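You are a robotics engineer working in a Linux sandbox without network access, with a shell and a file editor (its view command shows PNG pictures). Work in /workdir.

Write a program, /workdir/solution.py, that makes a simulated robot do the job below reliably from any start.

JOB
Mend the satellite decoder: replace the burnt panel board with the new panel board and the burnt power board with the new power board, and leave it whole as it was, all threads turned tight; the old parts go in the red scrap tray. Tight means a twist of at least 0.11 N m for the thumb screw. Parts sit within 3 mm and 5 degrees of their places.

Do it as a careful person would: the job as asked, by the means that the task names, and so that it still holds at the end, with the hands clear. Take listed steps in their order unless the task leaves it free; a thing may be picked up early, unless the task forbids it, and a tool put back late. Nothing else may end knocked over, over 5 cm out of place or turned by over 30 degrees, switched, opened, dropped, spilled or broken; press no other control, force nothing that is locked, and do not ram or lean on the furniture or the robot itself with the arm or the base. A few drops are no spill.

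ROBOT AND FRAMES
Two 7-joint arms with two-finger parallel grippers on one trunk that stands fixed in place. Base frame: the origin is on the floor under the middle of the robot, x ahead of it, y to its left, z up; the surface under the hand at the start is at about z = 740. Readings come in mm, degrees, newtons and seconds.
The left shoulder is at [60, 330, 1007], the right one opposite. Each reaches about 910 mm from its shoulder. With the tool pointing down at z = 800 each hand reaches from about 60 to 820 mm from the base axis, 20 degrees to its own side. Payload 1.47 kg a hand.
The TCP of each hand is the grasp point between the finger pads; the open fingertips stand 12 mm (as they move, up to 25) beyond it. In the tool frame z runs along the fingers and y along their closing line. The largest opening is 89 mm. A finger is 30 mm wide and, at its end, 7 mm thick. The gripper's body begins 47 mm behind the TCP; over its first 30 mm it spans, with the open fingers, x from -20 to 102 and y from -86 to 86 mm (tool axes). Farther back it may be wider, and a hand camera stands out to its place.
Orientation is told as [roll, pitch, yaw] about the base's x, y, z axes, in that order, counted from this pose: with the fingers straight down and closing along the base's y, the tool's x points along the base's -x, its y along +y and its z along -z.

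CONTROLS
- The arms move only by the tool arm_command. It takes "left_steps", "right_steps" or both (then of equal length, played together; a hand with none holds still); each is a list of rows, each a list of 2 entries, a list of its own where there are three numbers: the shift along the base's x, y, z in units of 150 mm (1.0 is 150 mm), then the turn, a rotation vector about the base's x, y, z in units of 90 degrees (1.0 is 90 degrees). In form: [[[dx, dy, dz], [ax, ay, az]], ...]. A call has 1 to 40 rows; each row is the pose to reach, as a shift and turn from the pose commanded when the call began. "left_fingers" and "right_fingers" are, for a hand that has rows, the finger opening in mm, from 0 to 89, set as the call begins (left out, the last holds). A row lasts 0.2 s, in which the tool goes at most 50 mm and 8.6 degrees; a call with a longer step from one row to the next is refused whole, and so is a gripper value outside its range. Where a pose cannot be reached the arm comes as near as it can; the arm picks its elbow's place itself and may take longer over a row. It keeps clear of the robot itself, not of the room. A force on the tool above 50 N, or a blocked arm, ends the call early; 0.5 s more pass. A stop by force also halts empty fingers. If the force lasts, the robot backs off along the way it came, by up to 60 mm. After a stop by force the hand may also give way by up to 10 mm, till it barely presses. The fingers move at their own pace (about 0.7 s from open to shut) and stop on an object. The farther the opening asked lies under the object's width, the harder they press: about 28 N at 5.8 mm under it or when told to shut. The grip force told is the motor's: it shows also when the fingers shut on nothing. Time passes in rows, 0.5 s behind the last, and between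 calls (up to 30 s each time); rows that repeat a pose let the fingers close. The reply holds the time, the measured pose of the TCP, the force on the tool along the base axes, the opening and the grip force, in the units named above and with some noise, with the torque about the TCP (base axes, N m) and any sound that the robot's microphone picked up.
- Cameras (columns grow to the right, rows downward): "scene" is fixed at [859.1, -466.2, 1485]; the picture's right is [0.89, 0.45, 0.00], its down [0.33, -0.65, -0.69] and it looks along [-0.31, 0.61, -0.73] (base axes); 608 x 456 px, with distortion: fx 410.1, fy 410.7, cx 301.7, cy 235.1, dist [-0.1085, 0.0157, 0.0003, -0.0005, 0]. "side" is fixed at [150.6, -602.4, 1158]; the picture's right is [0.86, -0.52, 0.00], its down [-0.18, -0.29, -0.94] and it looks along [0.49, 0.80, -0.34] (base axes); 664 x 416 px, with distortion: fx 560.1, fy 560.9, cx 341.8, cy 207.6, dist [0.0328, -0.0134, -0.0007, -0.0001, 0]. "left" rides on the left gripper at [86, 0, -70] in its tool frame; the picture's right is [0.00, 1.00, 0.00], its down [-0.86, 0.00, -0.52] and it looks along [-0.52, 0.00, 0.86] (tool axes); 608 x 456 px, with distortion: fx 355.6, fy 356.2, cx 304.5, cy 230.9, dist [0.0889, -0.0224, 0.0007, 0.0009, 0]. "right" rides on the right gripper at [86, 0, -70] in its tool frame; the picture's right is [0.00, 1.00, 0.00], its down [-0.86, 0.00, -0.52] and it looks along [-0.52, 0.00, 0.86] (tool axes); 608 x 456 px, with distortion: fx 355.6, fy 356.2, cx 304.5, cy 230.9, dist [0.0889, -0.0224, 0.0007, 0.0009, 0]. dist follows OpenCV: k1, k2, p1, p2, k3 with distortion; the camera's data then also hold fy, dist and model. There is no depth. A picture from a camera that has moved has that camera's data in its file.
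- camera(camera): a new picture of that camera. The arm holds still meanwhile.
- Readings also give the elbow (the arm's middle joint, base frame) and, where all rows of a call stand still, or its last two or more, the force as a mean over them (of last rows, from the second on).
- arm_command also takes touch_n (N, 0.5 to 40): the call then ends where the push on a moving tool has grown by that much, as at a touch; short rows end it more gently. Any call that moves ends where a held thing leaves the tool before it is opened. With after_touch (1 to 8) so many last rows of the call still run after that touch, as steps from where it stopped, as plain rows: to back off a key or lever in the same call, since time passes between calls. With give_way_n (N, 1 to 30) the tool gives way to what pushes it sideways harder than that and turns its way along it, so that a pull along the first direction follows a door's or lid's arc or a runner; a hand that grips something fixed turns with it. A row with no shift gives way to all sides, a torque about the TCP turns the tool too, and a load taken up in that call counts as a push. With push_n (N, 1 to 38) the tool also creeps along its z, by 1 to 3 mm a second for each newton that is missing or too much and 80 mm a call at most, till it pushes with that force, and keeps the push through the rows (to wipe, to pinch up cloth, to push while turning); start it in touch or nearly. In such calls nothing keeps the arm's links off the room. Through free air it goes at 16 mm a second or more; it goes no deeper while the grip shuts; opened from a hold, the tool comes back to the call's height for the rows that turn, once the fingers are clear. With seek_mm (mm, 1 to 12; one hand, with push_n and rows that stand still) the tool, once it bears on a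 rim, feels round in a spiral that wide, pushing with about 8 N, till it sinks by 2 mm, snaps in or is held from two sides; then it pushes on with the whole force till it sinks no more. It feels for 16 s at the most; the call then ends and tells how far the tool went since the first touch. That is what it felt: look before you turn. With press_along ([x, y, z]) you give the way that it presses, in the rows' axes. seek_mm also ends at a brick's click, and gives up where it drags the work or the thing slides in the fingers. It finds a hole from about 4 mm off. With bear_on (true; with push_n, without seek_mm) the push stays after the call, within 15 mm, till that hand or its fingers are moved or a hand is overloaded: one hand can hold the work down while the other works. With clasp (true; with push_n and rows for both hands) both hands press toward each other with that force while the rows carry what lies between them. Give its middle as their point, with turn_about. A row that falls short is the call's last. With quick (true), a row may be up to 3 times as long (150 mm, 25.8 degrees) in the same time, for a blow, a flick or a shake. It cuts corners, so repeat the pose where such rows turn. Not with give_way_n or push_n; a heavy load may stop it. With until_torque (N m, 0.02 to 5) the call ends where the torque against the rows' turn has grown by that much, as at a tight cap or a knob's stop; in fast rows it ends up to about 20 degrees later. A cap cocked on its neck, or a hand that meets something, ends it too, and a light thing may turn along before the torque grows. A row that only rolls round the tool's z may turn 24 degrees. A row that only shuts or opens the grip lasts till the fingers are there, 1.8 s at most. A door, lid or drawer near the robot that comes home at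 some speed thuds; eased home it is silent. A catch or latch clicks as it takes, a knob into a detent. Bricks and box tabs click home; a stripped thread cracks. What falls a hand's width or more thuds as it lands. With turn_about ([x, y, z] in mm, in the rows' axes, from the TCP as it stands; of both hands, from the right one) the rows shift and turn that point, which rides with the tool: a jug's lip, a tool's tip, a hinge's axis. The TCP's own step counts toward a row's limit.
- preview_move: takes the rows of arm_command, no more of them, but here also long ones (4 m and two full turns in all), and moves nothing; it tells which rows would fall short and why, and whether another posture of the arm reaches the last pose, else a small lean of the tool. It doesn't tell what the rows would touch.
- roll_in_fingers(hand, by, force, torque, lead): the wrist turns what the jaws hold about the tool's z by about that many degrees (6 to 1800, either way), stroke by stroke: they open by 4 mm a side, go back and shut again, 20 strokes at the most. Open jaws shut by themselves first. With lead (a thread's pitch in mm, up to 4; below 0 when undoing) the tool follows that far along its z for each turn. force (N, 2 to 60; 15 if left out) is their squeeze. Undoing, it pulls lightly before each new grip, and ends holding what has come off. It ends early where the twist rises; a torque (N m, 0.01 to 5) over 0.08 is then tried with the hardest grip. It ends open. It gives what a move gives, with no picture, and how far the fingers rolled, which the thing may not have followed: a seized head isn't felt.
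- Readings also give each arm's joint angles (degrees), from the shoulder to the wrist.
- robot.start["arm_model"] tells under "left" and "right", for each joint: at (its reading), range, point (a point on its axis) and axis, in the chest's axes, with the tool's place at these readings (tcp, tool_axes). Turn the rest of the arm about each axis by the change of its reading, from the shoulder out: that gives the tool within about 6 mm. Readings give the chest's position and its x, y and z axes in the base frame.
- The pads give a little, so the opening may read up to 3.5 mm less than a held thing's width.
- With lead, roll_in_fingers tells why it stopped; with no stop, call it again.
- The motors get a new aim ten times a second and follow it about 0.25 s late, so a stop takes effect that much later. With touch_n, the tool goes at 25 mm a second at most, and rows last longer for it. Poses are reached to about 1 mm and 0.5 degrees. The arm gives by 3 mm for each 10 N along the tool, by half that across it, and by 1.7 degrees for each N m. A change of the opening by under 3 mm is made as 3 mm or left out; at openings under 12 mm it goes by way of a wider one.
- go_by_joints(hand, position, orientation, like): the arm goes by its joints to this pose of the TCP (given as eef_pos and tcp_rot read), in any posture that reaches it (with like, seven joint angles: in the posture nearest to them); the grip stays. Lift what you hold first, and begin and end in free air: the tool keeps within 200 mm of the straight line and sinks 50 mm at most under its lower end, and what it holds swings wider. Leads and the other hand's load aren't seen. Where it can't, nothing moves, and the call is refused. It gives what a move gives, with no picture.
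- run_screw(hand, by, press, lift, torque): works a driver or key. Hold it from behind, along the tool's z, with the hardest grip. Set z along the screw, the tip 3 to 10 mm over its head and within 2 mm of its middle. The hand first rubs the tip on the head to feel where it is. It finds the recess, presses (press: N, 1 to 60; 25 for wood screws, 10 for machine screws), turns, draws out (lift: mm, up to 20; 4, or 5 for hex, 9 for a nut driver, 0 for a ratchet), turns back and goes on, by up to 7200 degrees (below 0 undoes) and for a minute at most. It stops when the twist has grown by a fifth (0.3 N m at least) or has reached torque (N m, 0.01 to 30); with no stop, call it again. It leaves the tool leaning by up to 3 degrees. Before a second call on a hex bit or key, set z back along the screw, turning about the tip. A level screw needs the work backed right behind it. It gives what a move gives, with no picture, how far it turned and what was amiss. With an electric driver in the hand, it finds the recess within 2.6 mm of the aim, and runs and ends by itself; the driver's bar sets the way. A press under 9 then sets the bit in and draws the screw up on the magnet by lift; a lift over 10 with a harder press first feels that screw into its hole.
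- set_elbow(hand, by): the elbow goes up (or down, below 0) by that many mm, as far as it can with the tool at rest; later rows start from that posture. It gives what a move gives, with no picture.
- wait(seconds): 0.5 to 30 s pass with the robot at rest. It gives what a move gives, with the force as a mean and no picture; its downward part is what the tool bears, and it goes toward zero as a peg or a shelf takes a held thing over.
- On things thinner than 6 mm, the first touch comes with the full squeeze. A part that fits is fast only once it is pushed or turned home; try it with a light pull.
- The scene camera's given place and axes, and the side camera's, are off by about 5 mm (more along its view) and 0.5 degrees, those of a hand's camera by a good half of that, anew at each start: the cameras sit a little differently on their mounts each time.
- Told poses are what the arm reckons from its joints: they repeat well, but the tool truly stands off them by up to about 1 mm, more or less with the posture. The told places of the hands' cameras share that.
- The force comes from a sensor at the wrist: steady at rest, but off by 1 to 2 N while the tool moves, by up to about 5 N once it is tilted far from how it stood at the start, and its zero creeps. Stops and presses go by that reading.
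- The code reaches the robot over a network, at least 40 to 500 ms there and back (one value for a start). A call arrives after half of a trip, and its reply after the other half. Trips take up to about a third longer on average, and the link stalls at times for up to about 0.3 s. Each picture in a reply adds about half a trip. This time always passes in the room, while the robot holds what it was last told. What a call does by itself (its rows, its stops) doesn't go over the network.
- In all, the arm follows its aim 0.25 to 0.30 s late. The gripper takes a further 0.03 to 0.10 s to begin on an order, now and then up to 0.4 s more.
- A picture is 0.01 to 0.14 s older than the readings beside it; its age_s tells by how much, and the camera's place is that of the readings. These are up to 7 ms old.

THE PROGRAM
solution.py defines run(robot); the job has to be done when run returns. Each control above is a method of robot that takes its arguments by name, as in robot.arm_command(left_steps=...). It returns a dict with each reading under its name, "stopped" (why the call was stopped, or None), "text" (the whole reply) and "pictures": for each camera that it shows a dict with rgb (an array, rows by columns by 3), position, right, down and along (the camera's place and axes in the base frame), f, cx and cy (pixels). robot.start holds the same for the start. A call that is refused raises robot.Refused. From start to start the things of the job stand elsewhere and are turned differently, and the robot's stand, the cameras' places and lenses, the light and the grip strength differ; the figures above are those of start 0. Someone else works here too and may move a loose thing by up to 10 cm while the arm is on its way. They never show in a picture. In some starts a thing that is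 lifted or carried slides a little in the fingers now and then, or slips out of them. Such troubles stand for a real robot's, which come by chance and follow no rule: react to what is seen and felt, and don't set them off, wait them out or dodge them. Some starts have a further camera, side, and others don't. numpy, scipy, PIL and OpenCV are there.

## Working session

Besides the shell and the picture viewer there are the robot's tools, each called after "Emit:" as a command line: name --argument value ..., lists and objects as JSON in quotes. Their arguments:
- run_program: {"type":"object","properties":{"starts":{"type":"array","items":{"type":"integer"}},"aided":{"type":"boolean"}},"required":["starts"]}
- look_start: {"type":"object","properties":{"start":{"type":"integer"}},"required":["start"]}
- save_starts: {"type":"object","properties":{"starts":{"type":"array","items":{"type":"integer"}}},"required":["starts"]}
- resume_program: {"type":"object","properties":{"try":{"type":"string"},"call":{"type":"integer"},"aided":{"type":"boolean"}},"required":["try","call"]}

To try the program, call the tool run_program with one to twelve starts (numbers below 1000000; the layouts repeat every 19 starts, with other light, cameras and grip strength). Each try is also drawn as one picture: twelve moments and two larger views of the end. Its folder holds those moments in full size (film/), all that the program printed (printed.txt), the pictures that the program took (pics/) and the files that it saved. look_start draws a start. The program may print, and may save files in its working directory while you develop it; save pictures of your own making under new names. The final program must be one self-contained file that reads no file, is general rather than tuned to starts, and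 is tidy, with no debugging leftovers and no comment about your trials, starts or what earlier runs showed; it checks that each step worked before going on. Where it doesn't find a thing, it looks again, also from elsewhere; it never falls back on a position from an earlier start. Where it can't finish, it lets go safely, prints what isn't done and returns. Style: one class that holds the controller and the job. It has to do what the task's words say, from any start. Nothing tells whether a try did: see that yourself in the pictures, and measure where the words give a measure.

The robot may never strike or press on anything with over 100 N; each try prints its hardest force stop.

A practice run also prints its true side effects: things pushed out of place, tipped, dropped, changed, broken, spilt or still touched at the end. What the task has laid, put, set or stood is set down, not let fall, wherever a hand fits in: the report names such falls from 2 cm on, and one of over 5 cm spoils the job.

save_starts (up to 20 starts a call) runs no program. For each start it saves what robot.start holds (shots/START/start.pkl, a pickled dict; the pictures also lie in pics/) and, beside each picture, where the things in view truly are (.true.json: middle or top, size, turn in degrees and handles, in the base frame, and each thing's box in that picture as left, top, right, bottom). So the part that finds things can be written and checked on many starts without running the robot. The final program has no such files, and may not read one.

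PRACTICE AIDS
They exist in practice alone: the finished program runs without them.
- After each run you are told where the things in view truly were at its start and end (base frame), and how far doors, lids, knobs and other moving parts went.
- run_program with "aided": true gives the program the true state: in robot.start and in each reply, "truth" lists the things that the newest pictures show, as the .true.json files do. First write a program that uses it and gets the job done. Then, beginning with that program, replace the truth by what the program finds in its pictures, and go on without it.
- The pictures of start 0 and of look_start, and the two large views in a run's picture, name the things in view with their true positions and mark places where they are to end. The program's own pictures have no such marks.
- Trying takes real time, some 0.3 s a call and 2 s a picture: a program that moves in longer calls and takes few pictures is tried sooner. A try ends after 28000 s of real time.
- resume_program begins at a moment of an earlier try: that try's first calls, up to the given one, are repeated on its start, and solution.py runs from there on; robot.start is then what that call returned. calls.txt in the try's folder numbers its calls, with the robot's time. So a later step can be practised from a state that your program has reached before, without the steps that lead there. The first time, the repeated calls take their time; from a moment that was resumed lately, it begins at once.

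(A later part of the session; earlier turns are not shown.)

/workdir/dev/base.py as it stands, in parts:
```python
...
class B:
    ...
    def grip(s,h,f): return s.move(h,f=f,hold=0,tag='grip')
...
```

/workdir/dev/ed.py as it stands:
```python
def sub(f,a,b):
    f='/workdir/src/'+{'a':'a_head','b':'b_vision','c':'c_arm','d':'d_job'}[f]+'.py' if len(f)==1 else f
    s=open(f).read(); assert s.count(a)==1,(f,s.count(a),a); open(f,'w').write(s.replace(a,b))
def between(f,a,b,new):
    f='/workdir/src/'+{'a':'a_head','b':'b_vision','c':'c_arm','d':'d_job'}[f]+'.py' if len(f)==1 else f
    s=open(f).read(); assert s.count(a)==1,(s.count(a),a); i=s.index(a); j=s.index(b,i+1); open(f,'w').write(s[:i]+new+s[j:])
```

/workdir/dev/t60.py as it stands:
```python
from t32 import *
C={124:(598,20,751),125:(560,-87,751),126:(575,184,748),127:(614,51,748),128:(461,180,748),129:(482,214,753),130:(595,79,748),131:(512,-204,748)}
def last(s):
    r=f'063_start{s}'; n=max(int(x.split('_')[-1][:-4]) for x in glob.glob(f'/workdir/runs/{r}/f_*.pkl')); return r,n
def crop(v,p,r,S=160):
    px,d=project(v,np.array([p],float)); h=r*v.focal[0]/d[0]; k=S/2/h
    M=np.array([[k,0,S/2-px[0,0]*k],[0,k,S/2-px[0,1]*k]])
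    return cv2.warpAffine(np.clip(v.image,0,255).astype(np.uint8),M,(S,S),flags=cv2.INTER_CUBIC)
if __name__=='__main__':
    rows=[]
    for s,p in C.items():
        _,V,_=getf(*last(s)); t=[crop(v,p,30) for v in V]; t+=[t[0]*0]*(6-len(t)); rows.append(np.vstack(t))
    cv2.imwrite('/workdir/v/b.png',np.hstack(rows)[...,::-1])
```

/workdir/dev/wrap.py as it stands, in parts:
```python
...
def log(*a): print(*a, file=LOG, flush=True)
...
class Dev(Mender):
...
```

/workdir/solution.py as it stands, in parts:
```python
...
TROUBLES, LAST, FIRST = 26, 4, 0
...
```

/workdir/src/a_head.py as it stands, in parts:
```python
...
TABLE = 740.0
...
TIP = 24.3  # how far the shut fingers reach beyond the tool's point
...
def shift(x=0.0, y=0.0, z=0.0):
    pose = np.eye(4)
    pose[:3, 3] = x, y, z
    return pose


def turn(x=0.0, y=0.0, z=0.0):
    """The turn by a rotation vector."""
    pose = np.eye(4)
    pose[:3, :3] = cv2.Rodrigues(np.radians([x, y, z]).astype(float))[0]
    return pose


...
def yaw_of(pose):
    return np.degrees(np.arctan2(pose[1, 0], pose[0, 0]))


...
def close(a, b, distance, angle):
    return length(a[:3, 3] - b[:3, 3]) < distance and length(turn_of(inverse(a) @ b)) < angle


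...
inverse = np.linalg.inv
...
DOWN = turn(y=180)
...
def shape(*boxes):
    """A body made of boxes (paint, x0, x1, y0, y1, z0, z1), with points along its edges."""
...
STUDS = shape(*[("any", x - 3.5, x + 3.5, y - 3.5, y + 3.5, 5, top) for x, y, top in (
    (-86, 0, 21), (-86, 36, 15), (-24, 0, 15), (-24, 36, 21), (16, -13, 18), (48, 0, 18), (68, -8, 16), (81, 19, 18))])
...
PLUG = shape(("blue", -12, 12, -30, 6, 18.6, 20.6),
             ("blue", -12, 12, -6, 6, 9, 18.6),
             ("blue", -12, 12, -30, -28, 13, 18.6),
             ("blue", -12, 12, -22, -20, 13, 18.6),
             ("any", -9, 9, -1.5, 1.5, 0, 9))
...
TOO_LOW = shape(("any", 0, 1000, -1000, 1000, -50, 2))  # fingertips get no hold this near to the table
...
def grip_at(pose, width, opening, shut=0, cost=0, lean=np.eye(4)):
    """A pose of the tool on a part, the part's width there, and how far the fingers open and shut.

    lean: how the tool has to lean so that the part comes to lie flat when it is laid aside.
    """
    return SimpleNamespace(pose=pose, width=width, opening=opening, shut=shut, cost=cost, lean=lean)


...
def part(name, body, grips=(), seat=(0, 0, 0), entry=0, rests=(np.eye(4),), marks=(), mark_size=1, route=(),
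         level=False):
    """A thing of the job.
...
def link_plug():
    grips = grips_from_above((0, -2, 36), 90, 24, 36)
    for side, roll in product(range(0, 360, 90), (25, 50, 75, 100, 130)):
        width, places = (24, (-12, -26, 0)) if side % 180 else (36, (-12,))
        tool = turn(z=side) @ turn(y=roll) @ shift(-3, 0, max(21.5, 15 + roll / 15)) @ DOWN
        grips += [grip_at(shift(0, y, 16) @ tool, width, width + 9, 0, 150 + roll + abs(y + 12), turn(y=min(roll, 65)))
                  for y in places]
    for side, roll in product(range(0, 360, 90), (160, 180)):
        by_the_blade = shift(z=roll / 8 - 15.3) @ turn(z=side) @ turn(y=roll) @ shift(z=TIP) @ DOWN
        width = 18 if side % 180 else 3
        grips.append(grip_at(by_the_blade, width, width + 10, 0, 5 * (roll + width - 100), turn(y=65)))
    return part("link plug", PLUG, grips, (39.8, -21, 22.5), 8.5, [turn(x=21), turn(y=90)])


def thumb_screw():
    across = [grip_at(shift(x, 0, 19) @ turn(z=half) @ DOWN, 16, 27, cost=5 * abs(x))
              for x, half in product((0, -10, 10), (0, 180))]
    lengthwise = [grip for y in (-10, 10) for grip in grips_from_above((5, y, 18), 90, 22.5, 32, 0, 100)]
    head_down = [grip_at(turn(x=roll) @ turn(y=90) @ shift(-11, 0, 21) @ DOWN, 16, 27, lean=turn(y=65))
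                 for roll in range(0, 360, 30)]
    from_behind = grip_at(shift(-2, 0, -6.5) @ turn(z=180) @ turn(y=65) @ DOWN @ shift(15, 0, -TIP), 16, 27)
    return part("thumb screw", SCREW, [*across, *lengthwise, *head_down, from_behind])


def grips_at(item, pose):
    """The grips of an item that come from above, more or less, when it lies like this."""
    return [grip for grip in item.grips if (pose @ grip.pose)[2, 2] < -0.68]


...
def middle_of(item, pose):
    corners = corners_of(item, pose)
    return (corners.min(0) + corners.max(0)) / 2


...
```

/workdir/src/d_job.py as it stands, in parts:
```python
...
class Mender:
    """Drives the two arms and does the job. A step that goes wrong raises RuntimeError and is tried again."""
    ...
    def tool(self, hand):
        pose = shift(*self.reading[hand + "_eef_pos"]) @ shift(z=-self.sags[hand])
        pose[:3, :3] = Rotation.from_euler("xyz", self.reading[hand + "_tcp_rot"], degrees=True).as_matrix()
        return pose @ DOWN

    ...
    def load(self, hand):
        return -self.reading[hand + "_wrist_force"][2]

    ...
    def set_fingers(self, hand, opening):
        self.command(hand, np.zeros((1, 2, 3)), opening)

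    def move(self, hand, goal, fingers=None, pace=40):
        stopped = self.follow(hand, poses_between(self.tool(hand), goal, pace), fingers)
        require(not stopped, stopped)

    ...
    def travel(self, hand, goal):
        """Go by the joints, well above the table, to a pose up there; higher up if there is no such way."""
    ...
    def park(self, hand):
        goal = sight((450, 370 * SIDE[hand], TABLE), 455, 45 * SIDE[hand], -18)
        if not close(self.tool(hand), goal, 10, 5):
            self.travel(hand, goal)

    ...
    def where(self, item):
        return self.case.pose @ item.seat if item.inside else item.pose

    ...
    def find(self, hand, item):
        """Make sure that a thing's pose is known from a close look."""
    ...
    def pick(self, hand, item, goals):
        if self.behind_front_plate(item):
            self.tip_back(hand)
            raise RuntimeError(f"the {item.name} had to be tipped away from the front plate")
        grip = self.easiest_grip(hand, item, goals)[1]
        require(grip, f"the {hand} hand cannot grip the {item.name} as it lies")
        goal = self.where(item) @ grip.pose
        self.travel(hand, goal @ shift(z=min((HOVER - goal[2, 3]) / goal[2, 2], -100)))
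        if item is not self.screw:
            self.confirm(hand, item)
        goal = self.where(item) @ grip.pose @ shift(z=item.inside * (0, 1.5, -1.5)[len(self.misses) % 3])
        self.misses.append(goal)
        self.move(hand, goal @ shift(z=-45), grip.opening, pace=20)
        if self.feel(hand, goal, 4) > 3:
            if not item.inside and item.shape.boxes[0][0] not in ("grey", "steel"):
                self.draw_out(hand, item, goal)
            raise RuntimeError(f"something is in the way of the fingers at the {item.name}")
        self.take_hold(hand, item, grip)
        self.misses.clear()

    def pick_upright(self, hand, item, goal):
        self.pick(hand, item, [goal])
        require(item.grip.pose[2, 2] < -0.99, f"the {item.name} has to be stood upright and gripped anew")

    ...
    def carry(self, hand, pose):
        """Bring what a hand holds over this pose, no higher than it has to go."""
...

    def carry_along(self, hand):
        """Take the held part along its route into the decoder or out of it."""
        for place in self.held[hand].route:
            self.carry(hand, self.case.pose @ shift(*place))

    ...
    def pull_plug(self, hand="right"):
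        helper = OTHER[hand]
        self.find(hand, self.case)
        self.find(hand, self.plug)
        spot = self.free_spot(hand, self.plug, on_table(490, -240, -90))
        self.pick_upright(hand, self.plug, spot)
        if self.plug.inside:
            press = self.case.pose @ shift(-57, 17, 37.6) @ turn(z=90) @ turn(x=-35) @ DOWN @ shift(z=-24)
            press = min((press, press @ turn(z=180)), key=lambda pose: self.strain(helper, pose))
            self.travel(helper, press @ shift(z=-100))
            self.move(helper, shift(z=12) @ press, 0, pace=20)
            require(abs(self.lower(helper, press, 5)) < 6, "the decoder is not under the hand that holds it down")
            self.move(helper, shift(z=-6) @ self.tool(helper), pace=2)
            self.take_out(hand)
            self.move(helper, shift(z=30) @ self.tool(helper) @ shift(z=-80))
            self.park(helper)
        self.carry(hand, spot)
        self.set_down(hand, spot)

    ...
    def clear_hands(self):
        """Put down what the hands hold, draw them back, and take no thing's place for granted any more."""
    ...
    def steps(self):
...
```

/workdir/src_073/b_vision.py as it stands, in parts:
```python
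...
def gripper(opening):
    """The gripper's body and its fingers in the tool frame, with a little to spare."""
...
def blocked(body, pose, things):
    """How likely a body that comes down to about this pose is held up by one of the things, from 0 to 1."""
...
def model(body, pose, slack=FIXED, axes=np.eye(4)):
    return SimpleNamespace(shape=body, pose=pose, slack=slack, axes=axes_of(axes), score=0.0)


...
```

```bash
cd /workdir; python dev/rep.py 079 | cut -c1-260
```

```text
079_start144 Not done: put the link | 
     235 DROP the link plug has to be stood upright and gripped anew ? 256 LP UP; 277 LP UP; 
     367 DROP the link plug has to be stood upright and gripped anew ? 
     458 DROP fingers at the link plug ? 478 BLOCK LP; 498 BLOCK LP; 518 BLOCK LP; 538 BLOCK LP; 558 BLOCK LP; 578 BLOCK LP; 598 BLOCK LP; 618 BLOCK LP; 638 BLOCK LP; 658 BLOCK LP; 678 BLOCK LP;
079_start145 The decoder is mended. | 
     30 SLIP stopped in row 3 (left hand): the held thing left the tool; the commanded pose is now the measured one ? 114 cover has come down on something; 
     186 DROP the link plug has to be stood upright and gripped anew ? 207 LP UP; 
     295 DROP the link plug has to be stood upright and gripped anew ? 
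     297 SLIP stopped in row 5 (right hand): the held thing left the tool; the commanded pose is now the measured one ? 313 LP UP; 
     315 SLIP stopped in row 4 (right hand): the held thing left the tool; the commanded pose is now the measured one ? 331 LP UP; 352 LP UP; 368 right arm cannot reach its goal; 384 LP UP; 
     479 DROP the link plug has to be stood upright and gripped anew ? 
     567 DROP the link plug has to be stood upright and gripped anew ?
079_start146 Not done: put the link | 
     161 DROP fingers at the link plug ? 181 BLOCK LP; 201 BLOCK LP; 221 BLOCK LP; 241 BLOCK LP; 261 BLOCK LP; 281 BLOCK LP; 301 BLOCK LP; 321 BLOCK LP; 341 BLOCK LP; 361 BLOCK LP; 381 BLOCK LP;
079_start150 Not done: put the link | 
     160 DROP fingers at the link plug ? 180 BLOCK LP; 200 BLOCK LP; 220 BLOCK LP; 240 BLOCK LP; 260 BLOCK LP; 280 BLOCK LP; 300 BLOCK LP; 320 BLOCK LP; 340 BLOCK LP; 354 LP MOVED; 371 BLOCK LP;
079_start151 The decoder is mended. | 
     160 DROP fingers at the link plug ? 177 LP UP; 198 LP UP; 
     356 DROP the link plug has to be stood upright and gripped anew ?
079_start153 Not done: put the link | 
     165 DROP the link plug has to be stood upright and gripped anew ? 
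     256 DROP fingers at the link plug ? 276 BLOCK LP; 296 BLOCK LP; 316 BLOCK LP; 336 BLOCK LP; 356 BLOCK LP; 376 BLOCK LP; 396 BLOCK LP; 416 BLOCK LP; 436 BLOCK LP; 456 BLOCK LP; 476 BLOCK LP;
079_start154 Not done: put the link | 
     164 DROP the link plug has to be stood upright and gripped anew ? 
     258 DROP the link plug has to be stood upright and gripped anew ? 279 LP UP; 
     368 DROP fingers at the link plug ? 384 BLOCK LP; 400 BLOCK LP; 416 BLOCK LP; 433 LP UP; 454 LP UP; 
     546 DROP fingers at the link plug ? 566 BLOCK LP; 586 BLOCK LP; 606 BLOCK LP; 626 BLOCK LP; 646 BLOCK LP; 666 BLOCK LP; 686 BLOCK LP; 702 BLOCK LP; 718 BLOCK LP; 735 LP UP; 756 LP UP;
079_start156 Not done: put the link | 
     158 DROP the link plug has to be stood upright and gripped anew ? 179 LP UP; 
     375 DROP fingers at the link plug ? 395 BLOCK LP; 415 BLOCK LP; 427 right arm cannot reach its goal; 436 right arm cannot reach its goal; 453 BLOCK LP; 473 BLOCK LP; 493 BLOCK LP; 509 BLOCK LP; 525 BLOCK LP; 545 BLOCK LP; 561 BLOCK LP;
```

```bash
cd /workdir && python build.py final && cat > dev/t69.py <<'E'
from t60 import *
import re
def poses():
  for d in sorted(glob.glob('/workdir/runs/079_*')+glob.glob('/workdir/runs/074_start162')):
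    last=None
    for f in sorted(glob.glob(d+'/f_*.pkl')):
        kind,V,T=pickle.loads(zlib.decompress(open(f,'rb').read()))
        if kind!='link plug' or T[0].score<.7: continue
        case=[s for s in T[0].scenery if len(s.shape.boxes)>14 and s.shape.boxes[0][3]==-71]
        if not case: continue
        rel=inverse(case[0].pose)@T[0].pose
        if abs(rel[0,3])>150 or (last is not None and close(rel,last,4,10)): continue
        last=rel; yield d[-3:]+':'+f[-7:-4],rel,case[0].shape
if __name__=='__main__':
    import os
    if not os.path.exists('/tmp/plugs.pkl'): pickle.dump(list(poses()),open('/tmp/plugs.pkl','wb'))
    p=link_plug(); C=shift(450,0,TABLE); t0=time.time(); L=pickle.load(open('/tmp/plugs.pkl','rb'))
    for name,rel,sh in L:
        pose=C@rel; th=[model(sh,C),model(STUDS,C),model(TOO_LOW,shift(z=TABLE))]
        G=sorted([(g.cost+800*blocked(gripper(g.opening),pose@g.pose,th),g.cost,g.width) for g in grips_at(p,pose)])
        print(name,np.round(middle_of(p,rel)).astype(int),'yaw',round(yaw_of(rel)),'tilt',round(np.degrees(np.arccos(rel[2,2]))),'|',*[f'{c:.0f}/w{w}/b{(t-c)/800:.2f}' for t,c,w in G[:4:2]])
    print(len(p.grips),(time.time()-t0)/len(L))
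E
cd dev && python t69.py; grep -E 'draw_out |REFUSED' ../runs/079_start146/log.txt | cut -c1-160 | head -4
```

```text
162:209 [ 86 -44  23] yaw -132 tilt 132 | 315/w3/b0.00 280/w36/b1.00
162:229 [ 84 -41  20] yaw -141 tilt 176 | 315/w3/b0.00 415/w3/b0.33
162:281 [ 80 -27  21] yaw -140 tilt 178 | 315/w3/b0.00 390/w18/b1.00
162:337 [ 78 -20  21] yaw -140 tilt 179 | 315/w3/b0.00 390/w18/b0.44
162:357 [ 75 -25  21] yaw -141 tilt 178 | 315/w3/b0.00 315/w3/b1.00
162:377 [ 81 -17  21] yaw -137 tilt 178 | 315/w3/b0.00 415/w3/b0.00
144:152 [ 36 -36  40] yaw -7 tilt 17 | 0/w24/b0.00 187/w24/b0.00
144:450 [ 83 -49  24] yaw 16 tilt 168 | 280/w24/b1.00 292/w24/b1.00
144:470 [ 85 -47  19] yaw 18 tilt 173 | 280/w24/b1.00 294/w24/b1.00
144:510 [ 89 -43  19] yaw 22 tilt 171 | 280/w24/b1.00 294/w24/b1.00
144:550 [ 88 -38  19] yaw 24 tilt 171 | 280/w24/b1.00 294/w24/b1.00
144:590 [ 87 -42  19] yaw 24 tilt 171 | 280/w24/b1.00 294/w24/b1.00
144:610 [ 84 -43  20] yaw 26 tilt 175 | 280/w36/b1.00 315/w3/b1.00
144:630 [ 87 -39  19] yaw 30 tilt 170 | 280/w24/b1.00 292/w24/b1.00
144:650 [ 90 -34  19] yaw 26 tilt 172 | 315/w3/b0.67 315/w3/b0.94
144:670 [ 84 -34  19] yaw 30 tilt 171 | 315/w3/b0.69 415/w3/b0.82
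145:181 [95 -8 25] yaw -96 tilt 139 | 264/w24/b0.00 390/w18/b0.00
145:290 [ 78 -25  22] yaw 140 tilt 177 | 315/w3/b0.00 390/w18/b0.00
145:308 [ 91 -15  22] yaw -179 tilt 179 | 315/w3/b0.00 415/w3/b0.00
145:326 [87 -8 21] yaw -165 tilt 179 | 315/w3/b0.00 390/w18/b0.00
145:562 [140 -40   9] yaw -4 tilt 20 | 212/w24/b0.37 175/w24/b0.67
146:153 [ 85 -50  19] yaw 5 tilt 179 | 315/w3/b1.00 390/w18/b1.00
146:313 [ 87 -51  13] yaw -180 tilt 134 | 250/w24/b1.00 264/w24/b1.00
146:333 [100 -53  20] yaw -4 tilt 172 | 280/w36/b1.00 315/w3/b1.00
146:353 [ 91 -51  18] yaw -4 tilt 176 | 280/w24/b1.00 294/w24/b1.00
150:152 [ 81 -47  19] yaw -16 tilt 175 | 280/w24/b1.00 294/w24/b1.00
150:172 [ 86 -43  19] yaw -14 tilt 173 | 280/w24/b1.00 292/w24/b1.00
150:192 [ 90 -45  19] yaw -13 tilt 176 | 280/w24/b1.00 294/w24/b1.00
150:212 [ 92 -41  14] yaw 177 tilt 151 | 280/w24/b1.00 294/w24/b1.00
150:232 [ 84 -56  20] yaw 1 tilt 174 | 280/w36/b1.00 315/w3/b1.00
150:252 [ 92 -53  18] yaw 0 tilt 177 | 280/w24/b1.00 294/w24/b1.00
150:352 [ 88 -55  19] yaw 0 tilt 177 | 315/w3/b1.00 390/w18/b1.00
151:152 [125 -44  13] yaw 162 tilt 91 | 200/w36/b1.00 250/w36/b1.00
151:281 [ 55 -29  39] yaw 1 tilt 2 | 0/w24/b0.00 175/w24/b0.00
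151:351 [ 61 -15  22] yaw 30 tilt 27 | 187/w24/b0.00 0/w24/b0.78
153:248 [ 88 -50  20] yaw -42 tilt 90 | 200/w36/b1.00 250/w36/b1.00
153:308 [ 88 -47  20] yaw 58 tilt 92 | 200/w36/b1.00 250/w36/b1.00
153:468 [ 86 -46  20] yaw -86 tilt 89 | 200/w36/b1.00 250/w36/b1.00
154:153 [147 -60  12] yaw 123 tilt 91 | 225/w36/b0.00 200/w36/b1.00
154:247 [133 -58  11] yaw 34 tilt 178 | 315/w3/b0.00 415/w3/b0.00
154:364 [78 -5 23] yaw 53 tilt 91 | 250/w36/b0.03 200/w36/b1.00
154:538 [75 -9 22] yaw 151 tilt 91 | 200/w36/b1.00 250/w36/b1.00
154:638 [78 -7 23] yaw -51 tilt 88 | 200/w36/b1.00 250/w36/b1.00
154:698 [84 -3 23] yaw -88 tilt 90 | 250/w36/b0.02 200/w36/b1.00
156:153 [147 -20  11] yaw -165 tilt 179 | 315/w3/b0.00 390/w18/b0.00
156:269 [ 39 -37  39] yaw -20 tilt 4 | 0/w24/b0.00 175/w24/b0.00
156:367 [130 -49   9] yaw -1 tilt 19 | 0/w24/b1.00 175/w24/b1.00
156:427 [125 -49   9] yaw 10 tilt 21 | 0/w24/b1.00 175/w24/b1.00
50 0.13757101694742838
161 t404 pick_upright>pick>draw_out r 403.5 -70.5 779.6 | 0 0 94 F -1.2 -0.1 3.5 Tz 0.02 w 0.0 20 q 8 125 
181 t448 pick_upright>pick>draw_out r 401.2 -69.5 779.4 | 0 0 89 F -2.6 0.2 3.3 Tz 0.0 w 0.0 20 q 16 132 
201 t491 pick_upright>pick>draw_out r 403.9 -69.3 782.0 | 0 0 179 F 0.0 -0.9 -0.3 Tz 0.0 w 0.0 22 q -2 37 
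221 t532 pick_upright>pick>draw_out r 401.6 -68.2 779.2 | 0 0 89 F -3.7 -1.3 5.5 Tz 0.02 w 0.0 20 q 5 130 
```

```bash
cd /workdir && cat > /tmp/e.py <<'E'
from ed import *
between('a','''    for side, roll in product(range(0, 360, 90), (160, 180)):''','''def thumb_screw''','''    pinches = [((0, 0, 4.7), 160, 0, 3), ((0, 0, 7), 180, 0, 3), ((0, 0, 7), 180, 90, 18),  # on its back
               ((0, -25, 17), 180, 0, 10), ((0, -25, 17), 180, 90, 24),
               ((6, -12, 17), 90, 0, 36), ((5, -31, 16.8), 90, 90, 7.6), ((4, 0, 10.3), 90, 90, 20.6)]  # on its side
    for ((x, y, z), roll, yaw, width), side, half in product(pinches, (1, -1), (1, -1)):
        tips = shift(side * x, y, z) @ turn(y=side * roll) @ turn(z=yaw + 90 - 90 * half)
        lean = turn(y=65 * (side == half and yaw == 0))
        grips += [grip_at(tips @ shift(aside, 0, TIP) @ DOWN, width, width + 8, 0, 200 + roll + 2 * abs(aside), lean)
                  for aside in ([0] if roll % 90 else (0, -9, 9))]
    return part("link plug", PLUG, grips, (39.8, -21, 22.5), 8.5, [turn(x=21), turn(y=90)], route=[(160, 25), (45, 25)])


''')
sub('a','''200 + roll + 2 * abs(aside), lean)''','''cost + 2 * abs(aside), lean)''')
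sub('a','''        lean = turn(y=65 * (side == half and yaw == 0))
''','''        lean, cost = (turn(y=65), 170 + roll) if side == half and yaw == 0 else (np.eye(4), 550)
''')
sub('d','''    def carry_along(self, hand):
        """Take the held part along its route into the decoder or out of it."""
        for place in self.held[hand].route:''','''    def carry_along(self, hand, way=1):
        """Take the held part along its route into the decoder or out of it; -1 goes the route backward."""
        for place in self.held[hand].route[::way]:''')
sub('d','''            self.park(helper)
        self.carry(hand, spot)''','''            self.park(helper)
            self.carry_along(hand, -1)
        self.carry(hand, spot)''')
sub('d','''        goal = self.where(item) @ grip.pose
        self.travel(hand, goal @ shift(z=min(''','''        goal, deeper = self.where(item) @ grip.pose, item.inside * (0, 1.5, -1.5)[len(self.misses) % 3]
        self.misses.append(goal)
        self.travel(hand, goal @ shift(z=min(''')
sub('d','''        goal = self.where(item) @ grip.pose @ shift(z=item.inside * (0, 1.5, -1.5)[len(self.misses) % 3])
        self.misses.append(goal)
''','''        goal = self.where(item) @ grip.pose @ shift(z=deeper)
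''')
E
PYTHONPATH=$PYTHONPATH:/workdir/dev python /tmp/e.py && python build.py final && cd dev && python t69.py | grep -v '| [0-9]*/w[0-9.]*/b0.00'; grep -E 'feel|draw_out |T link' ../runs/079_start156/log.txt | sed -n '/^371/,/^41[0-9]/p' | cut -c1-120
```

```text
144:450 [ 83 -49  24] yaw 16 tilt 168 | 368/w10/b0.55 568/w10/b0.55
144:470 [ 85 -47  19] yaw 18 tilt 173 | 350/w10/b0.33 550/w10/b0.33
144:510 [ 89 -43  19] yaw 22 tilt 171 | 350/w10/b0.43 550/w10/b0.43
144:550 [ 88 -38  19] yaw 24 tilt 171 | 350/w10/b0.21 550/w10/b0.21
144:610 [ 84 -43  20] yaw 26 tilt 175 | 350/w10/b0.67 368/w10/b0.68
144:650 [ 90 -34  19] yaw 26 tilt 172 | 350/w10/b0.26 330/w3/b0.33
145:562 [140 -40   9] yaw -4 tilt 20 | 212/w24/b0.37 175/w24/b0.67
146:313 [ 87 -51  13] yaw -180 tilt 134 | 250/w24/b1.00 264/w24/b1.00
146:353 [ 91 -51  18] yaw -4 tilt 176 | 368/w10/b0.67 280/w24/b1.00
150:152 [ 81 -47  19] yaw -16 tilt 175 | 280/w24/b1.00 294/w24/b1.00
150:172 [ 86 -43  19] yaw -14 tilt 173 | 280/w24/b1.00 292/w24/b1.00
150:192 [ 90 -45  19] yaw -13 tilt 176 | 280/w24/b1.00 294/w24/b1.00
150:212 [ 92 -41  14] yaw 177 tilt 151 | 368/w3/b0.48 568/w3/b0.48
150:232 [ 84 -56  20] yaw 1 tilt 174 | 350/w10/b0.11 368/w10/b0.33
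150:252 [ 92 -53  18] yaw 0 tilt 177 | 350/w10/b0.33 550/w10/b0.33
151:152 [125 -44  13] yaw 162 tilt 91 | 200/w36/b1.00 250/w36/b1.00
153:248 [ 88 -50  20] yaw -42 tilt 90 | 278/w36/b0.32 200/w36/b1.00
153:308 [ 88 -47  20] yaw 58 tilt 92 | 278/w36/b0.06 200/w36/b1.00
153:468 [ 86 -46  20] yaw -86 tilt 89 | 278/w36/b0.34 200/w36/b1.00
154:538 [75 -9 22] yaw 151 tilt 91 | 278/w36/b0.20 550/w20.6/b0.00
154:638 [78 -7 23] yaw -51 tilt 88 | 278/w36/b0.02 278/w36/b0.20
156:367 [130 -49   9] yaw -1 tilt 19 | 0/w24/b1.00 175/w24/b1.00
156:427 [125 -49   9] yaw 10 tilt 21 | 0/w24/b1.00 175/w24/b1.00
130 0.6400700161854426
371 t800 pick_upright>pick>feel r 400.2 -114.1 793.4 | 0 18 180 F -0.1 -0.9 2.0 Tz 0.0 w 35.1 0 q 2 73 TOUCH
375 t812 pick_upright>pick>draw_out r 404.0 -129.5 786.8 | 0 0 180 F -0.2 -0.1 -1.1 Tz 0.0 w 0.0 23 q 0 30 
      T link plug [(405.0, -117.0, 749.0, -89.0, 30)]
      T link plug [(405.0, -114.0, 745.0, -88.0, 21)]
      T link plug [(405.0, -114.0, 745.0, -88.0, 20)]
      T link plug [(405.0, -114.0, 745.0, -88.0, 21)]
391 t843 pick_upright>pick>feel r 398.3 -115.3 792.9 | -2 19 -179 F 0.5 -0.2 1.2 Tz -0.01 w 35.7 0 q 4 76 TOUCH
      T link plug [(405.0, -114.0, 746.0, -88.0, 18)]
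395 t855 pick_upright>pick>draw_out r 403.5 -129.5 784.9 | 0 0 -179 F 0.3 -0.2 -0.2 Tz 0.01 w 0.0 22 q 1 29 
      T link plug [(405.0, -113.0, 745.0, -84.0, 21)]
411 t886 pick_upright>pick>feel r 389.9 -111.8 811.4 | -1 4 5 F -0.5 -0.7 1.5 Tz 0.02 w 32.7 0 q -5 -153 TOUCH
```

```bash
cd /workdir && cat > /tmp/e.py <<'E'
from ed import *
between('a','''    pinches = [''','''def thumb_screw''','''    # Shallow grips for tight corners (place of the fingertips, roll, yaw, width): on its back, on its side, upright.
    pinches = [((0, 0, 4.7), 160, 0, 3), ((0, 0, 7), 180, 0, 3), ((0, 0, 7), 180, 90, 18),
               ((0, -25, 17), 180, 0, 10), ((0, -25, 17), 180, 90, 24),
               ((6, -12, 17), 90, 0, 36), ((5, -31, 16.8), 90, 90, 7.6), ((4, 0, 10.3), 90, 90, 20.6),
               ((11, -12, 17), 10, 0, 36)]
    for ((x, y, z), roll, yaw, width), side, half in product(pinches, (1, -1), (1, -1)):
        tips = shift(side * x, y, z) @ turn(y=side * roll) @ turn(z=yaw + 90 - 90 * half)
        lean, cost = (turn(y=min(roll, 65)), 170 + roll) if side == half and yaw == 0 else (np.eye(4), 550)
        grips += [grip_at(tips @ shift(aside, 0, TIP) @ DOWN, width, width + 8, 0, cost + 2 * abs(aside), lean)
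                  for aside in ([0] if roll % 90 else (0, -9, 9))]
    return part("link plug", PLUG, grips, (39.8, -21, 22.5), 8.5, [turn(x=21), turn(y=90)],
                route=[(160, 25), (45, 25)])


''')
E
PYTHONPATH=$PYTHONPATH:/workdir/dev python /tmp/e.py && python build.py final && (cd dev && python t69.py | grep -E '^(145:562|156:[34])'); cat > dev/x9.py <<'E'
def lose(s):
    h='right'; s.find(h,s.case); s.find(h,s.plug); s.pick_upright(h,s.plug,s.case.pose@s.plug.seat)
    u=RNG.uniform(0,150); s.carry(h,s.case.pose@shift(160,25)); s.carry(h,s.case.pose@shift(max(150-u,42),25-max(u-105,0)))
    s.set_fingers(h,34); s.move(h,shift(z=30)@s.tool(h)); s.robot.wait(seconds=1); log('DROP',SPY.n,'link plug'); s.set_fingers(h,0); s.clear_hands()
def _steps(s):
    S=Mender.steps(s)
    if s.first: return [S[s.first]]
    return S[:5]+[S[5],('lose',lambda: lose(s)),S[8]]*LAST
Dev.steps=_steps
E
python build.py dev extra=dev/x9.py troubles=30 last=5 seed=2
```

```text
145:562 [140 -40   9] yaw -4 tilt 20 | 180/w36/b0.39 187/w24/b0.59
156:367 [130 -49   9] yaw -1 tilt 19 | 180/w36/b0.43 0/w24/b1.00
156:427 [125 -49   9] yaw 10 tilt 21 | 180/w36/b0.51 0/w24/b1.00
```

Emit:
run_program --starts '[144,146,150,151,153,154]' --aided true

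```text
start 144: the program ran to its end; ended at 1605 s after 687 calls; force stops 0; side effects: none; picture: runs/080_start144/film.png
truly, at the start (base frame, mm): decoder base middle [567.0, 87.0, 763.0], turned -63.0 degrees; new power board middle [471.0, 303.0, 752.0], turned 156.0 degrees; new panel board middle [627.0, 281.0, 744.0], turned 9.0 degrees; vented cover middle [567.0, 87.0, 774.0], turned -63.0 degrees; thumb screw middle [574.0, 200.0, 789.0], turned -63.0 degrees; thumb screw middle [662.0, 26.0, 789.0], turned -63.0 degrees; red scrap tray top [700.0, -210.0, 744.0], turned -90.0 degrees; scrap tray middle [700.0, -210.0, 754.0], turned -90.0 degrees
truly, at the end (base frame, mm): decoder base middle [463.0, -192.0, 763.0], turned -116.0 degrees; new power board middle [471.0, 303.0, 752.0], turned 156.0 degrees; new panel board middle [627.0, 281.0, 744.0], turned 9.0 degrees; vented cover middle [627.0, 16.0, 764.0], turned -89.0 degrees; link plug middle [408.0, -371.0, 752.0], turned -7.0 degrees; thumb screw middle [682.0, 114.0, 779.0], turned -50.0 degrees; thumb screw middle [685.0, -81.0, 779.0], turned -47.0 degrees; burnt panel board middle [417.0, -170.0, 765.0], turned -116.0 degrees; burnt power board middle [502.0, -150.0, 766.0], turned -116.0 degrees; red scrap tray top [700.0, -210.0, 744.0], turned -90.0 degrees; control board middle [440.0, -595.0, 756.0], turned -90.0 degrees
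Not done: put the link plug back; pull the link plug; lose; put the link plug back; pull the link plug; lose; put the link plug back
clock 1605.2 calls 687

start 146: the program ran to its end; ended at 1420 s after 659 calls; force stops 0; side effects: none; picture: runs/080_start146/film.png
truly, at the start (base frame, mm): decoder base middle [563.0, 54.0, 763.0], turned -135.0 degrees; new power board middle [641.0, 292.0, 752.0], turned -7.0 degrees; new panel board middle [591.0, 509.0, 744.0], turned -121.0 degrees; vented cover middle [563.0, 54.0, 774.0], turned -135.0 degrees; thumb screw middle [673.0, 84.0, 789.0], turned -135.0 degrees; thumb screw middle [535.0, -56.0, 789.0], turned -135.0 degrees; red scrap tray top [650.0, -210.0, 744.0], turned -90.0 degrees; scrap tray middle [650.0, -210.0, 754.0], turned -90.0 degrees
truly, at the end (base frame, mm): decoder base middle [433.0, 17.0, 763.0], turned -90.0 degrees; new power board middle [641.0, 292.0, 752.0], turned -7.0 degrees; new panel board middle [591.0, 509.0, 744.0], turned -121.0 degrees; vented cover middle [615.0, 15.0, 764.0], turned -90.0 degrees; link plug middle [398.0, -22.0, 773.0], turned -91.0 degrees; thumb screw middle [671.0, 114.0, 779.0], turned -50.0 degrees; thumb screw middle [673.0, -82.0, 779.0], turned -50.0 degrees; burnt panel board middle [382.0, 18.0, 765.0], turned -90.0 degrees; burnt power board middle [450.0, 73.0, 766.0], turned -90.0 degrees; red scrap tray top [650.0, -210.0, 744.0], turned -90.0 degrees; decoder leaflet middle [839.0, 141.0, 873.0], turned -84.0 degrees; scrap tray middle [650.0, -210.0, 754.0], turned -90.0 degrees
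The decoder is mended.
clock 1419.3 calls 659

start 150: the program ran to its end; ended at 1415 s after 711 calls; force stops 0; side effects: none; picture: runs/080_start150/film.png
truly, at the start (base frame, mm): decoder base middle [629.0, -37.0, 763.0], turned -53.0 degrees; new power board middle [715.0, 180.0, 752.0], turned -44.0 degrees; new panel board middle [450.0, 311.0, 744.0], turned -37.0 degrees; vented cover middle [630.0, -36.0, 774.0], turned -53.0 degrees; thumb screw middle [617.0, 76.0, 789.0], turned -53.0 degrees; thumb screw middle [734.0, -81.0, 789.0], turned -53.0 degrees; red scrap tray top [750.0, -310.0, 744.0], turned -90.0 degrees; scrap tray middle [750.0, -310.0, 754.0], turned -90.0 degrees
truly, at the end (base frame, mm): decoder base middle [451.0, -19.0, 763.0], turned -90.0 degrees; new power board middle [715.0, 180.0, 752.0], turned -44.0 degrees; new panel board middle [450.0, 311.0, 744.0], turned -37.0 degrees; vented cover middle [627.0, -19.0, 764.0], turned -90.0 degrees; link plug middle [416.0, -58.0, 773.0], turned -91.0 degrees; thumb screw middle [683.0, 79.0, 779.0], turned -52.0 degrees; thumb screw middle [684.0, -117.0, 779.0], turned -50.0 degrees; burnt panel board middle [399.0, -18.0, 765.0], turned -90.0 degrees; burnt power board middle [468.0, 37.0, 766.0], turned -90.0 degrees; red scrap tray top [750.0, -310.0, 744.0], turned -90.0 degrees; decoder leaflet middle [935.0, 114.0, 873.0], turned -95.0 degrees; scrap tray middle [750.0, -310.0, 754.0], turned -90.0 degrees
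The decoder is mended.
clock 1415.1 calls 711

start 151: the program ran to its end; ended at 1402 s after 691 calls; force stops 0; side effects: none; picture: runs/080_start151/film.png
truly, at the start (base frame, mm): decoder base middle [581.0, -36.0, 763.0], turned -39.0 degrees; new power board middle [688.0, 138.0, 752.0], turned -179.0 degrees; new panel board middle [500.0, 295.0, 744.0], turned 134.0 degrees; vented cover middle [581.0, -36.0, 774.0], turned -39.0 degrees; thumb screw middle [541.0, 70.0, 789.0], turned -39.0 degrees; thumb screw middle [693.0, -53.0, 789.0], turned -39.0 degrees; red scrap tray top [750.0, -360.0, 744.0], turned -90.0 degrees
truly, at the end (base frame, mm): decoder base middle [452.0, -19.0, 763.0], turned -90.0 degrees; new power board middle [688.0, 138.0, 752.0], turned -179.0 degrees; new panel board middle [500.0, 295.0, 744.0], turned 134.0 degrees; vented cover middle [627.0, -17.0, 764.0], turned -89.0 degrees; link plug middle [418.0, -59.0, 773.0], turned -89.0 degrees; thumb screw middle [683.0, 82.0, 779.0], turned -51.0 degrees; thumb screw middle [685.0, -114.0, 779.0], turned -48.0 degrees; burnt panel board middle [401.0, -19.0, 765.0], turned -90.0 degrees; burnt power board middle [469.0, 37.0, 766.0], turned -90.0 degrees; red scrap tray top [750.0, -360.0, 744.0], turned -90.0 degrees; decoder leaflet middle [955.0, -25.0, 873.0], turned -94.0 degrees
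The decoder is mended.
clock 1401.3 calls 691

start 153: the program ran to its end; ended at 1371 s after 673 calls; force stops 0; side effects: none; picture: runs/080_start153/film.png
truly, at the start (base frame, mm): decoder base middle [468.0, 36.0, 763.0], turned -84.0 degrees; new power board middle [624.0, 410.0, 752.0], turned -3.0 degrees; new panel board middle [628.0, 250.0, 744.0], turned -86.0 degrees; vented cover middle [468.0, 36.0, 774.0], turned -84.0 degrees; thumb screw middle [514.0, 139.0, 789.0], turned -84.0 degrees; thumb screw middle [535.0, -55.0, 789.0], turned -84.0 degrees; red scrap tray top [650.0, -260.0, 744.0], turned -90.0 degrees; scrap tray middle [650.0, -260.0, 754.0], turned -90.0 degrees
truly, at the end (base frame, mm): decoder base middle [453.0, -23.0, 763.0], turned -90.0 degrees; new power board middle [624.0, 410.0, 752.0], turned -3.0 degrees; new panel board middle [628.0, 250.0, 744.0], turned -86.0 degrees; vented cover middle [628.0, -23.0, 764.0], turned -91.0 degrees; link plug middle [419.0, -63.0, 773.0], turned -90.0 degrees; thumb screw middle [686.0, 74.0, 779.0], turned -52.0 degrees; thumb screw middle [684.0, -122.0, 779.0], turned -48.0 degrees; burnt panel board middle [402.0, -23.0, 765.0], turned -90.0 degrees; burnt power board middle [470.0, 32.0, 766.0], turned -90.0 degrees; red scrap tray top [650.0, -260.0, 744.0], turned -90.0 degrees; scrap tray middle [650.0, -260.0, 754.0], turned -90.0 degrees; decoder leaflet middle [861.0, 67.0, 873.0], turned -91.0 degrees
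The decoder is mended.
clock 1370.0 calls 673

start 154: the program ran to its end; ended at 1677 s after 686 calls; force stops 0; side effects: none; picture: runs/080_start154/film.png
truly, at the start (base frame, mm): decoder base middle [513.0, 69.0, 763.0], turned -108.0 degrees; new power board middle [703.0, 297.0, 752.0], turned -31.0 degrees; new panel board middle [699.0, 139.0, 744.0], turned -148.0 degrees; vented cover middle [513.0, 69.0, 774.0], turned -108.0 degrees; thumb screw middle [598.0, 144.0, 789.0], turned -108.0 degrees; thumb screw middle [537.0, -42.0, 789.0], turned -108.0 degrees; red scrap tray top [650.0, -260.0, 744.0], turned -90.0 degrees
truly, at the end (base frame, mm): decoder base middle [453.0, -27.0, 763.0], turned -90.0 degrees; new power board middle [703.0, 297.0, 752.0], turned -31.0 degrees; new panel board middle [699.0, 139.0, 744.0], turned -148.0 degrees; vented cover middle [630.0, -30.0, 764.0], turned -90.0 degrees; link plug middle [419.0, -67.0, 773.0], turned -90.0 degrees; thumb screw middle [687.0, 67.0, 779.0], turned -52.0 degrees; thumb screw middle [687.0, -128.0, 779.0], turned -46.0 degrees; burnt panel board middle [402.0, -27.0, 765.0], turned -90.0 degrees; burnt power board middle [470.0, 28.0, 766.0], turned -90.0 degrees; red scrap tray top [650.0, -260.0, 744.0], turned -90.0 degrees; scrap tray middle [650.0, -260.0, 754.0], turned -90.0 degrees; decoder leaflet middle [874.0, 50.0, 873.0], turned -90.0 degrees
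The decoder is mended.
clock 1675.4 calls 686
```

```bash
cd /workdir; python dev/rep.py 080 | sed 's/the link plug has to be stood upright and gripped anew/LP UP/' | cut -c1-260
```

```text
080_start144 Not done: put the link | 
     160 DROP LP UP ? 181 right NOHOLD LP; 205 LP UP; 221 right arm cannot reach its goal; 
     318 DROP the decoder is not where it was ? 340 BLOCK LP; 357 LP UP; 
     449 DROP LP UP ? 470 LP UP; 491 LP UP; 512 LP UP; 533 LP UP; 554 LP UP; 575 LP UP; 596 LP UP; 617 LP UP; 638 LP UP; 659 LP UP; 680 LP UP;
080_start146 The decoder is mended. | 
     161 DROP link plug (28 0 z20 y140 t9) 177 LP UP; 
     270 DROP LP UP ? 
     272 SLIP stopped in row 5 (right hand): the held thing left the tool; the commanded pose is now the measured one ? 288 LP UP; 309 LP UP; 
     408 DROP LP UP ? 429 LP UP; 
     599 DROP LP UP ? 620 LP UP;
080_start150 The decoder is mended. | 
     166 DROP LP UP ? 187 LP UP; 
     282 DROP LP UP ? 303 LP UP; 
     398 DROP LP UP ? 
     497 DROP LP UP ? 518 LP UP; 539 LP UP; 
     642 DROP LP UP ? 663 LP UP;
080_start151 The decoder is mended. | 
     166 DROP LP UP ? 187 LP UP; 
     288 DROP LP UP ? 
     381 DROP link plug (12 9 z22 y-51 t175) 397 right NOHOLD LP; 413 LP UP; 434 LP UP; 455 LP UP; 
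     547 DROP LP UP ? 568 LP UP;
080_start153 The decoder is mended. | 
     168 DROP LP UP ? 189 LP UP; 
     288 DROP LP UP ? 309 LP UP; 
     404 DROP LP UP ? 
     499 DROP LP UP ? 520 LP UP; 
     633 DROP LP UP ?
080_start154 The decoder is mended. | 
     161 DROP LP UP ? 
     269 DROP LP UP ? 290 LP UP; 327 LP UP; 348 LP UP; 
     440 DROP LP UP ? 
     533 DROP LP UP ? 
     626 DROP LP UP ? 647 LP UP;
```

```bash
cd /workdir && W=135 dev/lg 080_start144 304 327 'look>|pic|fit|panel|power|thumb'; grep -E 'recognise link|take_hold|set_down>lower' runs/080_start144/log.txt | sed -n '/^449/,/^53/p' | cut -c1-130;  W=135 dev/lg 080_start144 216 222 'look>|pic|fit|panel|power|thumb'
```

```text
 recognise link plug 3 1s 0.97 0.00 [433.1 -25.1 749.1] yaw -90.3 tilt [-28.1 0. ]
 T decoder base [(449, 16, 763, -90, 0)]
 T link plug [(428, -24, 765, -91, 30)]
310 t766 carry>move r 447.8 -24.1 829.9 | 1 28 0 F 0.6 0.7 -5.3 Tz 0.04 w 24.5 28 q 4 -153 
 T decoder base [(448, 17, 808, -89, 0)]
 T link plug [(428, -24, 810, -90, 30)]
311 t771 carry_along>carry r 469.8 -143.0 804.6 | 1 0 0 F -0.3 1.1 -2.5 Tz -0.01 w 24.1 28 q -1 -156 
 T decoder base [(482, -103, 776, -91, 8)]
 T link plug [(460, -143, 777, -90, 17)]
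312 t775 carry_along>carry r 470.2 -27.9 831.4 | -1 0 0 F 0.0 0.1 -5.4 Tz 0.01 w 24.1 28 q 1 -143 
 T decoder base [(482, 11, 802, -90, 8)]
 T link plug [(460, -29, 804, -90, 17)]
313 t776 carry>move r 469.5 -27.5 833.8 | -1 0 0 F 0.1 0.1 -5.5 Tz 0.01 w 24.1 28 q 1 -143 
 T decoder base [(481, 12, 804, -90, 8)]
 T link plug [(459, -28, 806, -90, 17)]
314 t779 line_up>carry r 424.0 -23.1 833.3 | 0 0 -1 F 0.2 0.0 -5.5 Tz 0.0 w 24.1 28 q 3 -139 
 T decoder base [(436, 17, 804, -91, 8)]
 T link plug [(414, -23, 805, -90, 17)]
 rel [ 39.9 -21.7 58.9] yaw -0.6 tilt [-0.7 -0.4]
!!!!! 318 RuntimeError('the decoder is not where it was')
===== draw the hands clear 318
319 t788 clear_hands>set_fingers l 553.6 103.9 975.9 | 0 -33 -135 F 0.0 0.4 -0.1 Tz 0.02 w 88.9 0 q -1 53 
320 t794 travel>swing l 472.3 392.4 1107.0 | 0 18 45 F 0.0 0.2 -0.1 Tz 0.01 w 88.9 0 q -1 -148 
 T decoder base [(436, 16, 804, -91, 8)]
321 t799 lay_aside>carry r 440.2 -259.9 803.9 | 0 0 -31 F 0.1 0.3 -0.6 Tz 0.0 w 24.1 28 q -10 -139 
 T decoder base [(464, -192, 763, -116, 0)]
 T vented cover [(627, 16, 764, -89, 0)]
 T link plug [(432, -255, 774, -120, 16)]
322 t800 set_down>lower r 439.8 -259.9 794.4 | 0 0 -31 F -0.1 -0.1 0.1 Tz 0.01 w 24.1 27 q -10 -140 TOUCH
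 T link plug [(431, -255, 765, -120, 15)]
323 t802 let_go>set_fingers r 440.0 -259.8 794.4 | 0 0 -31 F -0.1 0.3 -0.3 Tz 0.01 w 36.4 0 q -10 -140 
 T link plug [(422, -253, 755, -123, 21)]
324 t804 rise>move r 440.4 -260.1 890.5 | 0 0 -31 F 0.2 0.2 -0.8 Tz 0.0 w 36.4 0 q -10 -137 
325 t806 travel>swing r 471.9 -392.6 1107.0 | 0 18 -45 F 0.0 0.7 -0.4 Tz 0.03 w 36.4 0 q -11 -149 
===== put the link plug back 325
449 t1089 pick>take_hold>set_fingers r 428.0 -286.6 794.5 | -6 7 -151 F -0.1 0.1 -0.7 Tz -0.01 w 3.6 25 q 2 -42 
453 t1099 lay_aside>set_down>lower r 431.4 -401.7 765.2 | 0 65 -91 F 0.2 2.6 -0.7 Tz 0.06 w 3.6 25 q -25 -167 TOUCH
   recognise link plug 3 1s 0.97 0.00 [ 431.6 -383.6  752.4] yaw 122.6 tilt [110.3 -30.6]
470 t1138 pick>take_hold>set_fingers r 419.6 -368.7 774.7 | 2 10 -87 F -0.1 0.3 -0.7 Tz -0.01 w 36.4 27 q 1 -121 
474 t1146 lay_aside>set_down>lower r 420.7 -394.2 769.4 | 0 65 -87 F 0.0 2.7 0.2 Tz 0.05 w 36.4 27 q -6 -162 TOUCH
   recognise link plug 3 1s 0.96 0.00 [ 429.9 -376.7  752.6] yaw 179.7 tilt [ 78.7 -62.6]
491 t1183 pick>take_hold>set_fingers r 415.2 -364.0 775.3 | 1 11 -77 F -0.5 0.3 -0.9 Tz -0.01 w 36.0 28 q 1 -130 
495 t1191 lay_aside>set_down>lower r 419.1 -392.2 770.0 | -1 65 -78 F 0.2 2.4 -0.3 Tz 0.13 w 36.0 27 q -4 -162 TOUCH
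   recognise link plug 3 1s 0.92 0.00 [ 425.5 -374.5  752.8] yaw 108.1 tilt [-128.6   -2.5]
512 t1226 pick>take_hold>set_fingers r 409.3 -363.2 775.0 | 1 9 -68 F -0.1 0.6 -1.0 Tz 0.0 w 36.0 28 q -1 -134 
516 t1235 lay_aside>set_down>lower r 422.1 -390.8 769.9 | 0 65 -67 F 0.6 2.7 0.0 Tz 0.25 w 36.0 28 q -4 -163 TOUCH
   recognise link plug 3 1s 1.00 0.00 [ 424.7 -370.9  752.4] yaw 120.4 tilt [127.3  -0.1]
533 t1276 pick>take_hold>set_fingers r 407.0 -363.1 774.4 | 1 10 -59 F -0.3 0.8 -1.2 Tz 0.0 w 36.0 28 q -2 -142 
 recognise link plug 3 1s 0.99 0.00 [ 450.2 -242.2 738.3] yaw -84.5 tilt [19.9 0.7]
 recognise decoder 1 1s 0.93 0.34 [447.3 17.8 740. ] yaw -90.2 tilt [-0. -0.]
!!!!! 221 RuntimeError('the right arm cannot reach its goal')
===== draw the hands clear 221
222 t567 clear_hands>set_fingers l 472.5 391.8 1107.1 | 0 18 45 F 0.2 0.0 -0.1 Tz -0.02 w 69.8 0 q -15 -149 
```

```bash
cd /workdir && cat > /tmp/e.py <<'E'
from ed import *
sub('a','''        grips += [grip_at(shift(0, y, 16) @ tool, width, width + 9, 0, 150 + roll + abs(y + 12), turn(y=min(roll, 65)))
                  for y in places]
''','''        cost, lean = max(150 + roll, 3.5 * roll), turn(y=min(roll, 65))
        grips += [grip_at(shift(0, y, 16) @ tool, width, width + 9, 0, cost + abs(y + 12), lean) for y in places]
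''')
sub('a','''(turn(y=min(roll, 65)), 170 + roll)''','''(turn(y=min(roll, 65)), 220 + roll)''')
E
PYTHONPATH=$PYTHONPATH:/workdir/dev python /tmp/e.py && python build.py dev troubles=16 && rm -rf src_081 && cp -r src src_081
```

```text
(no output)
```

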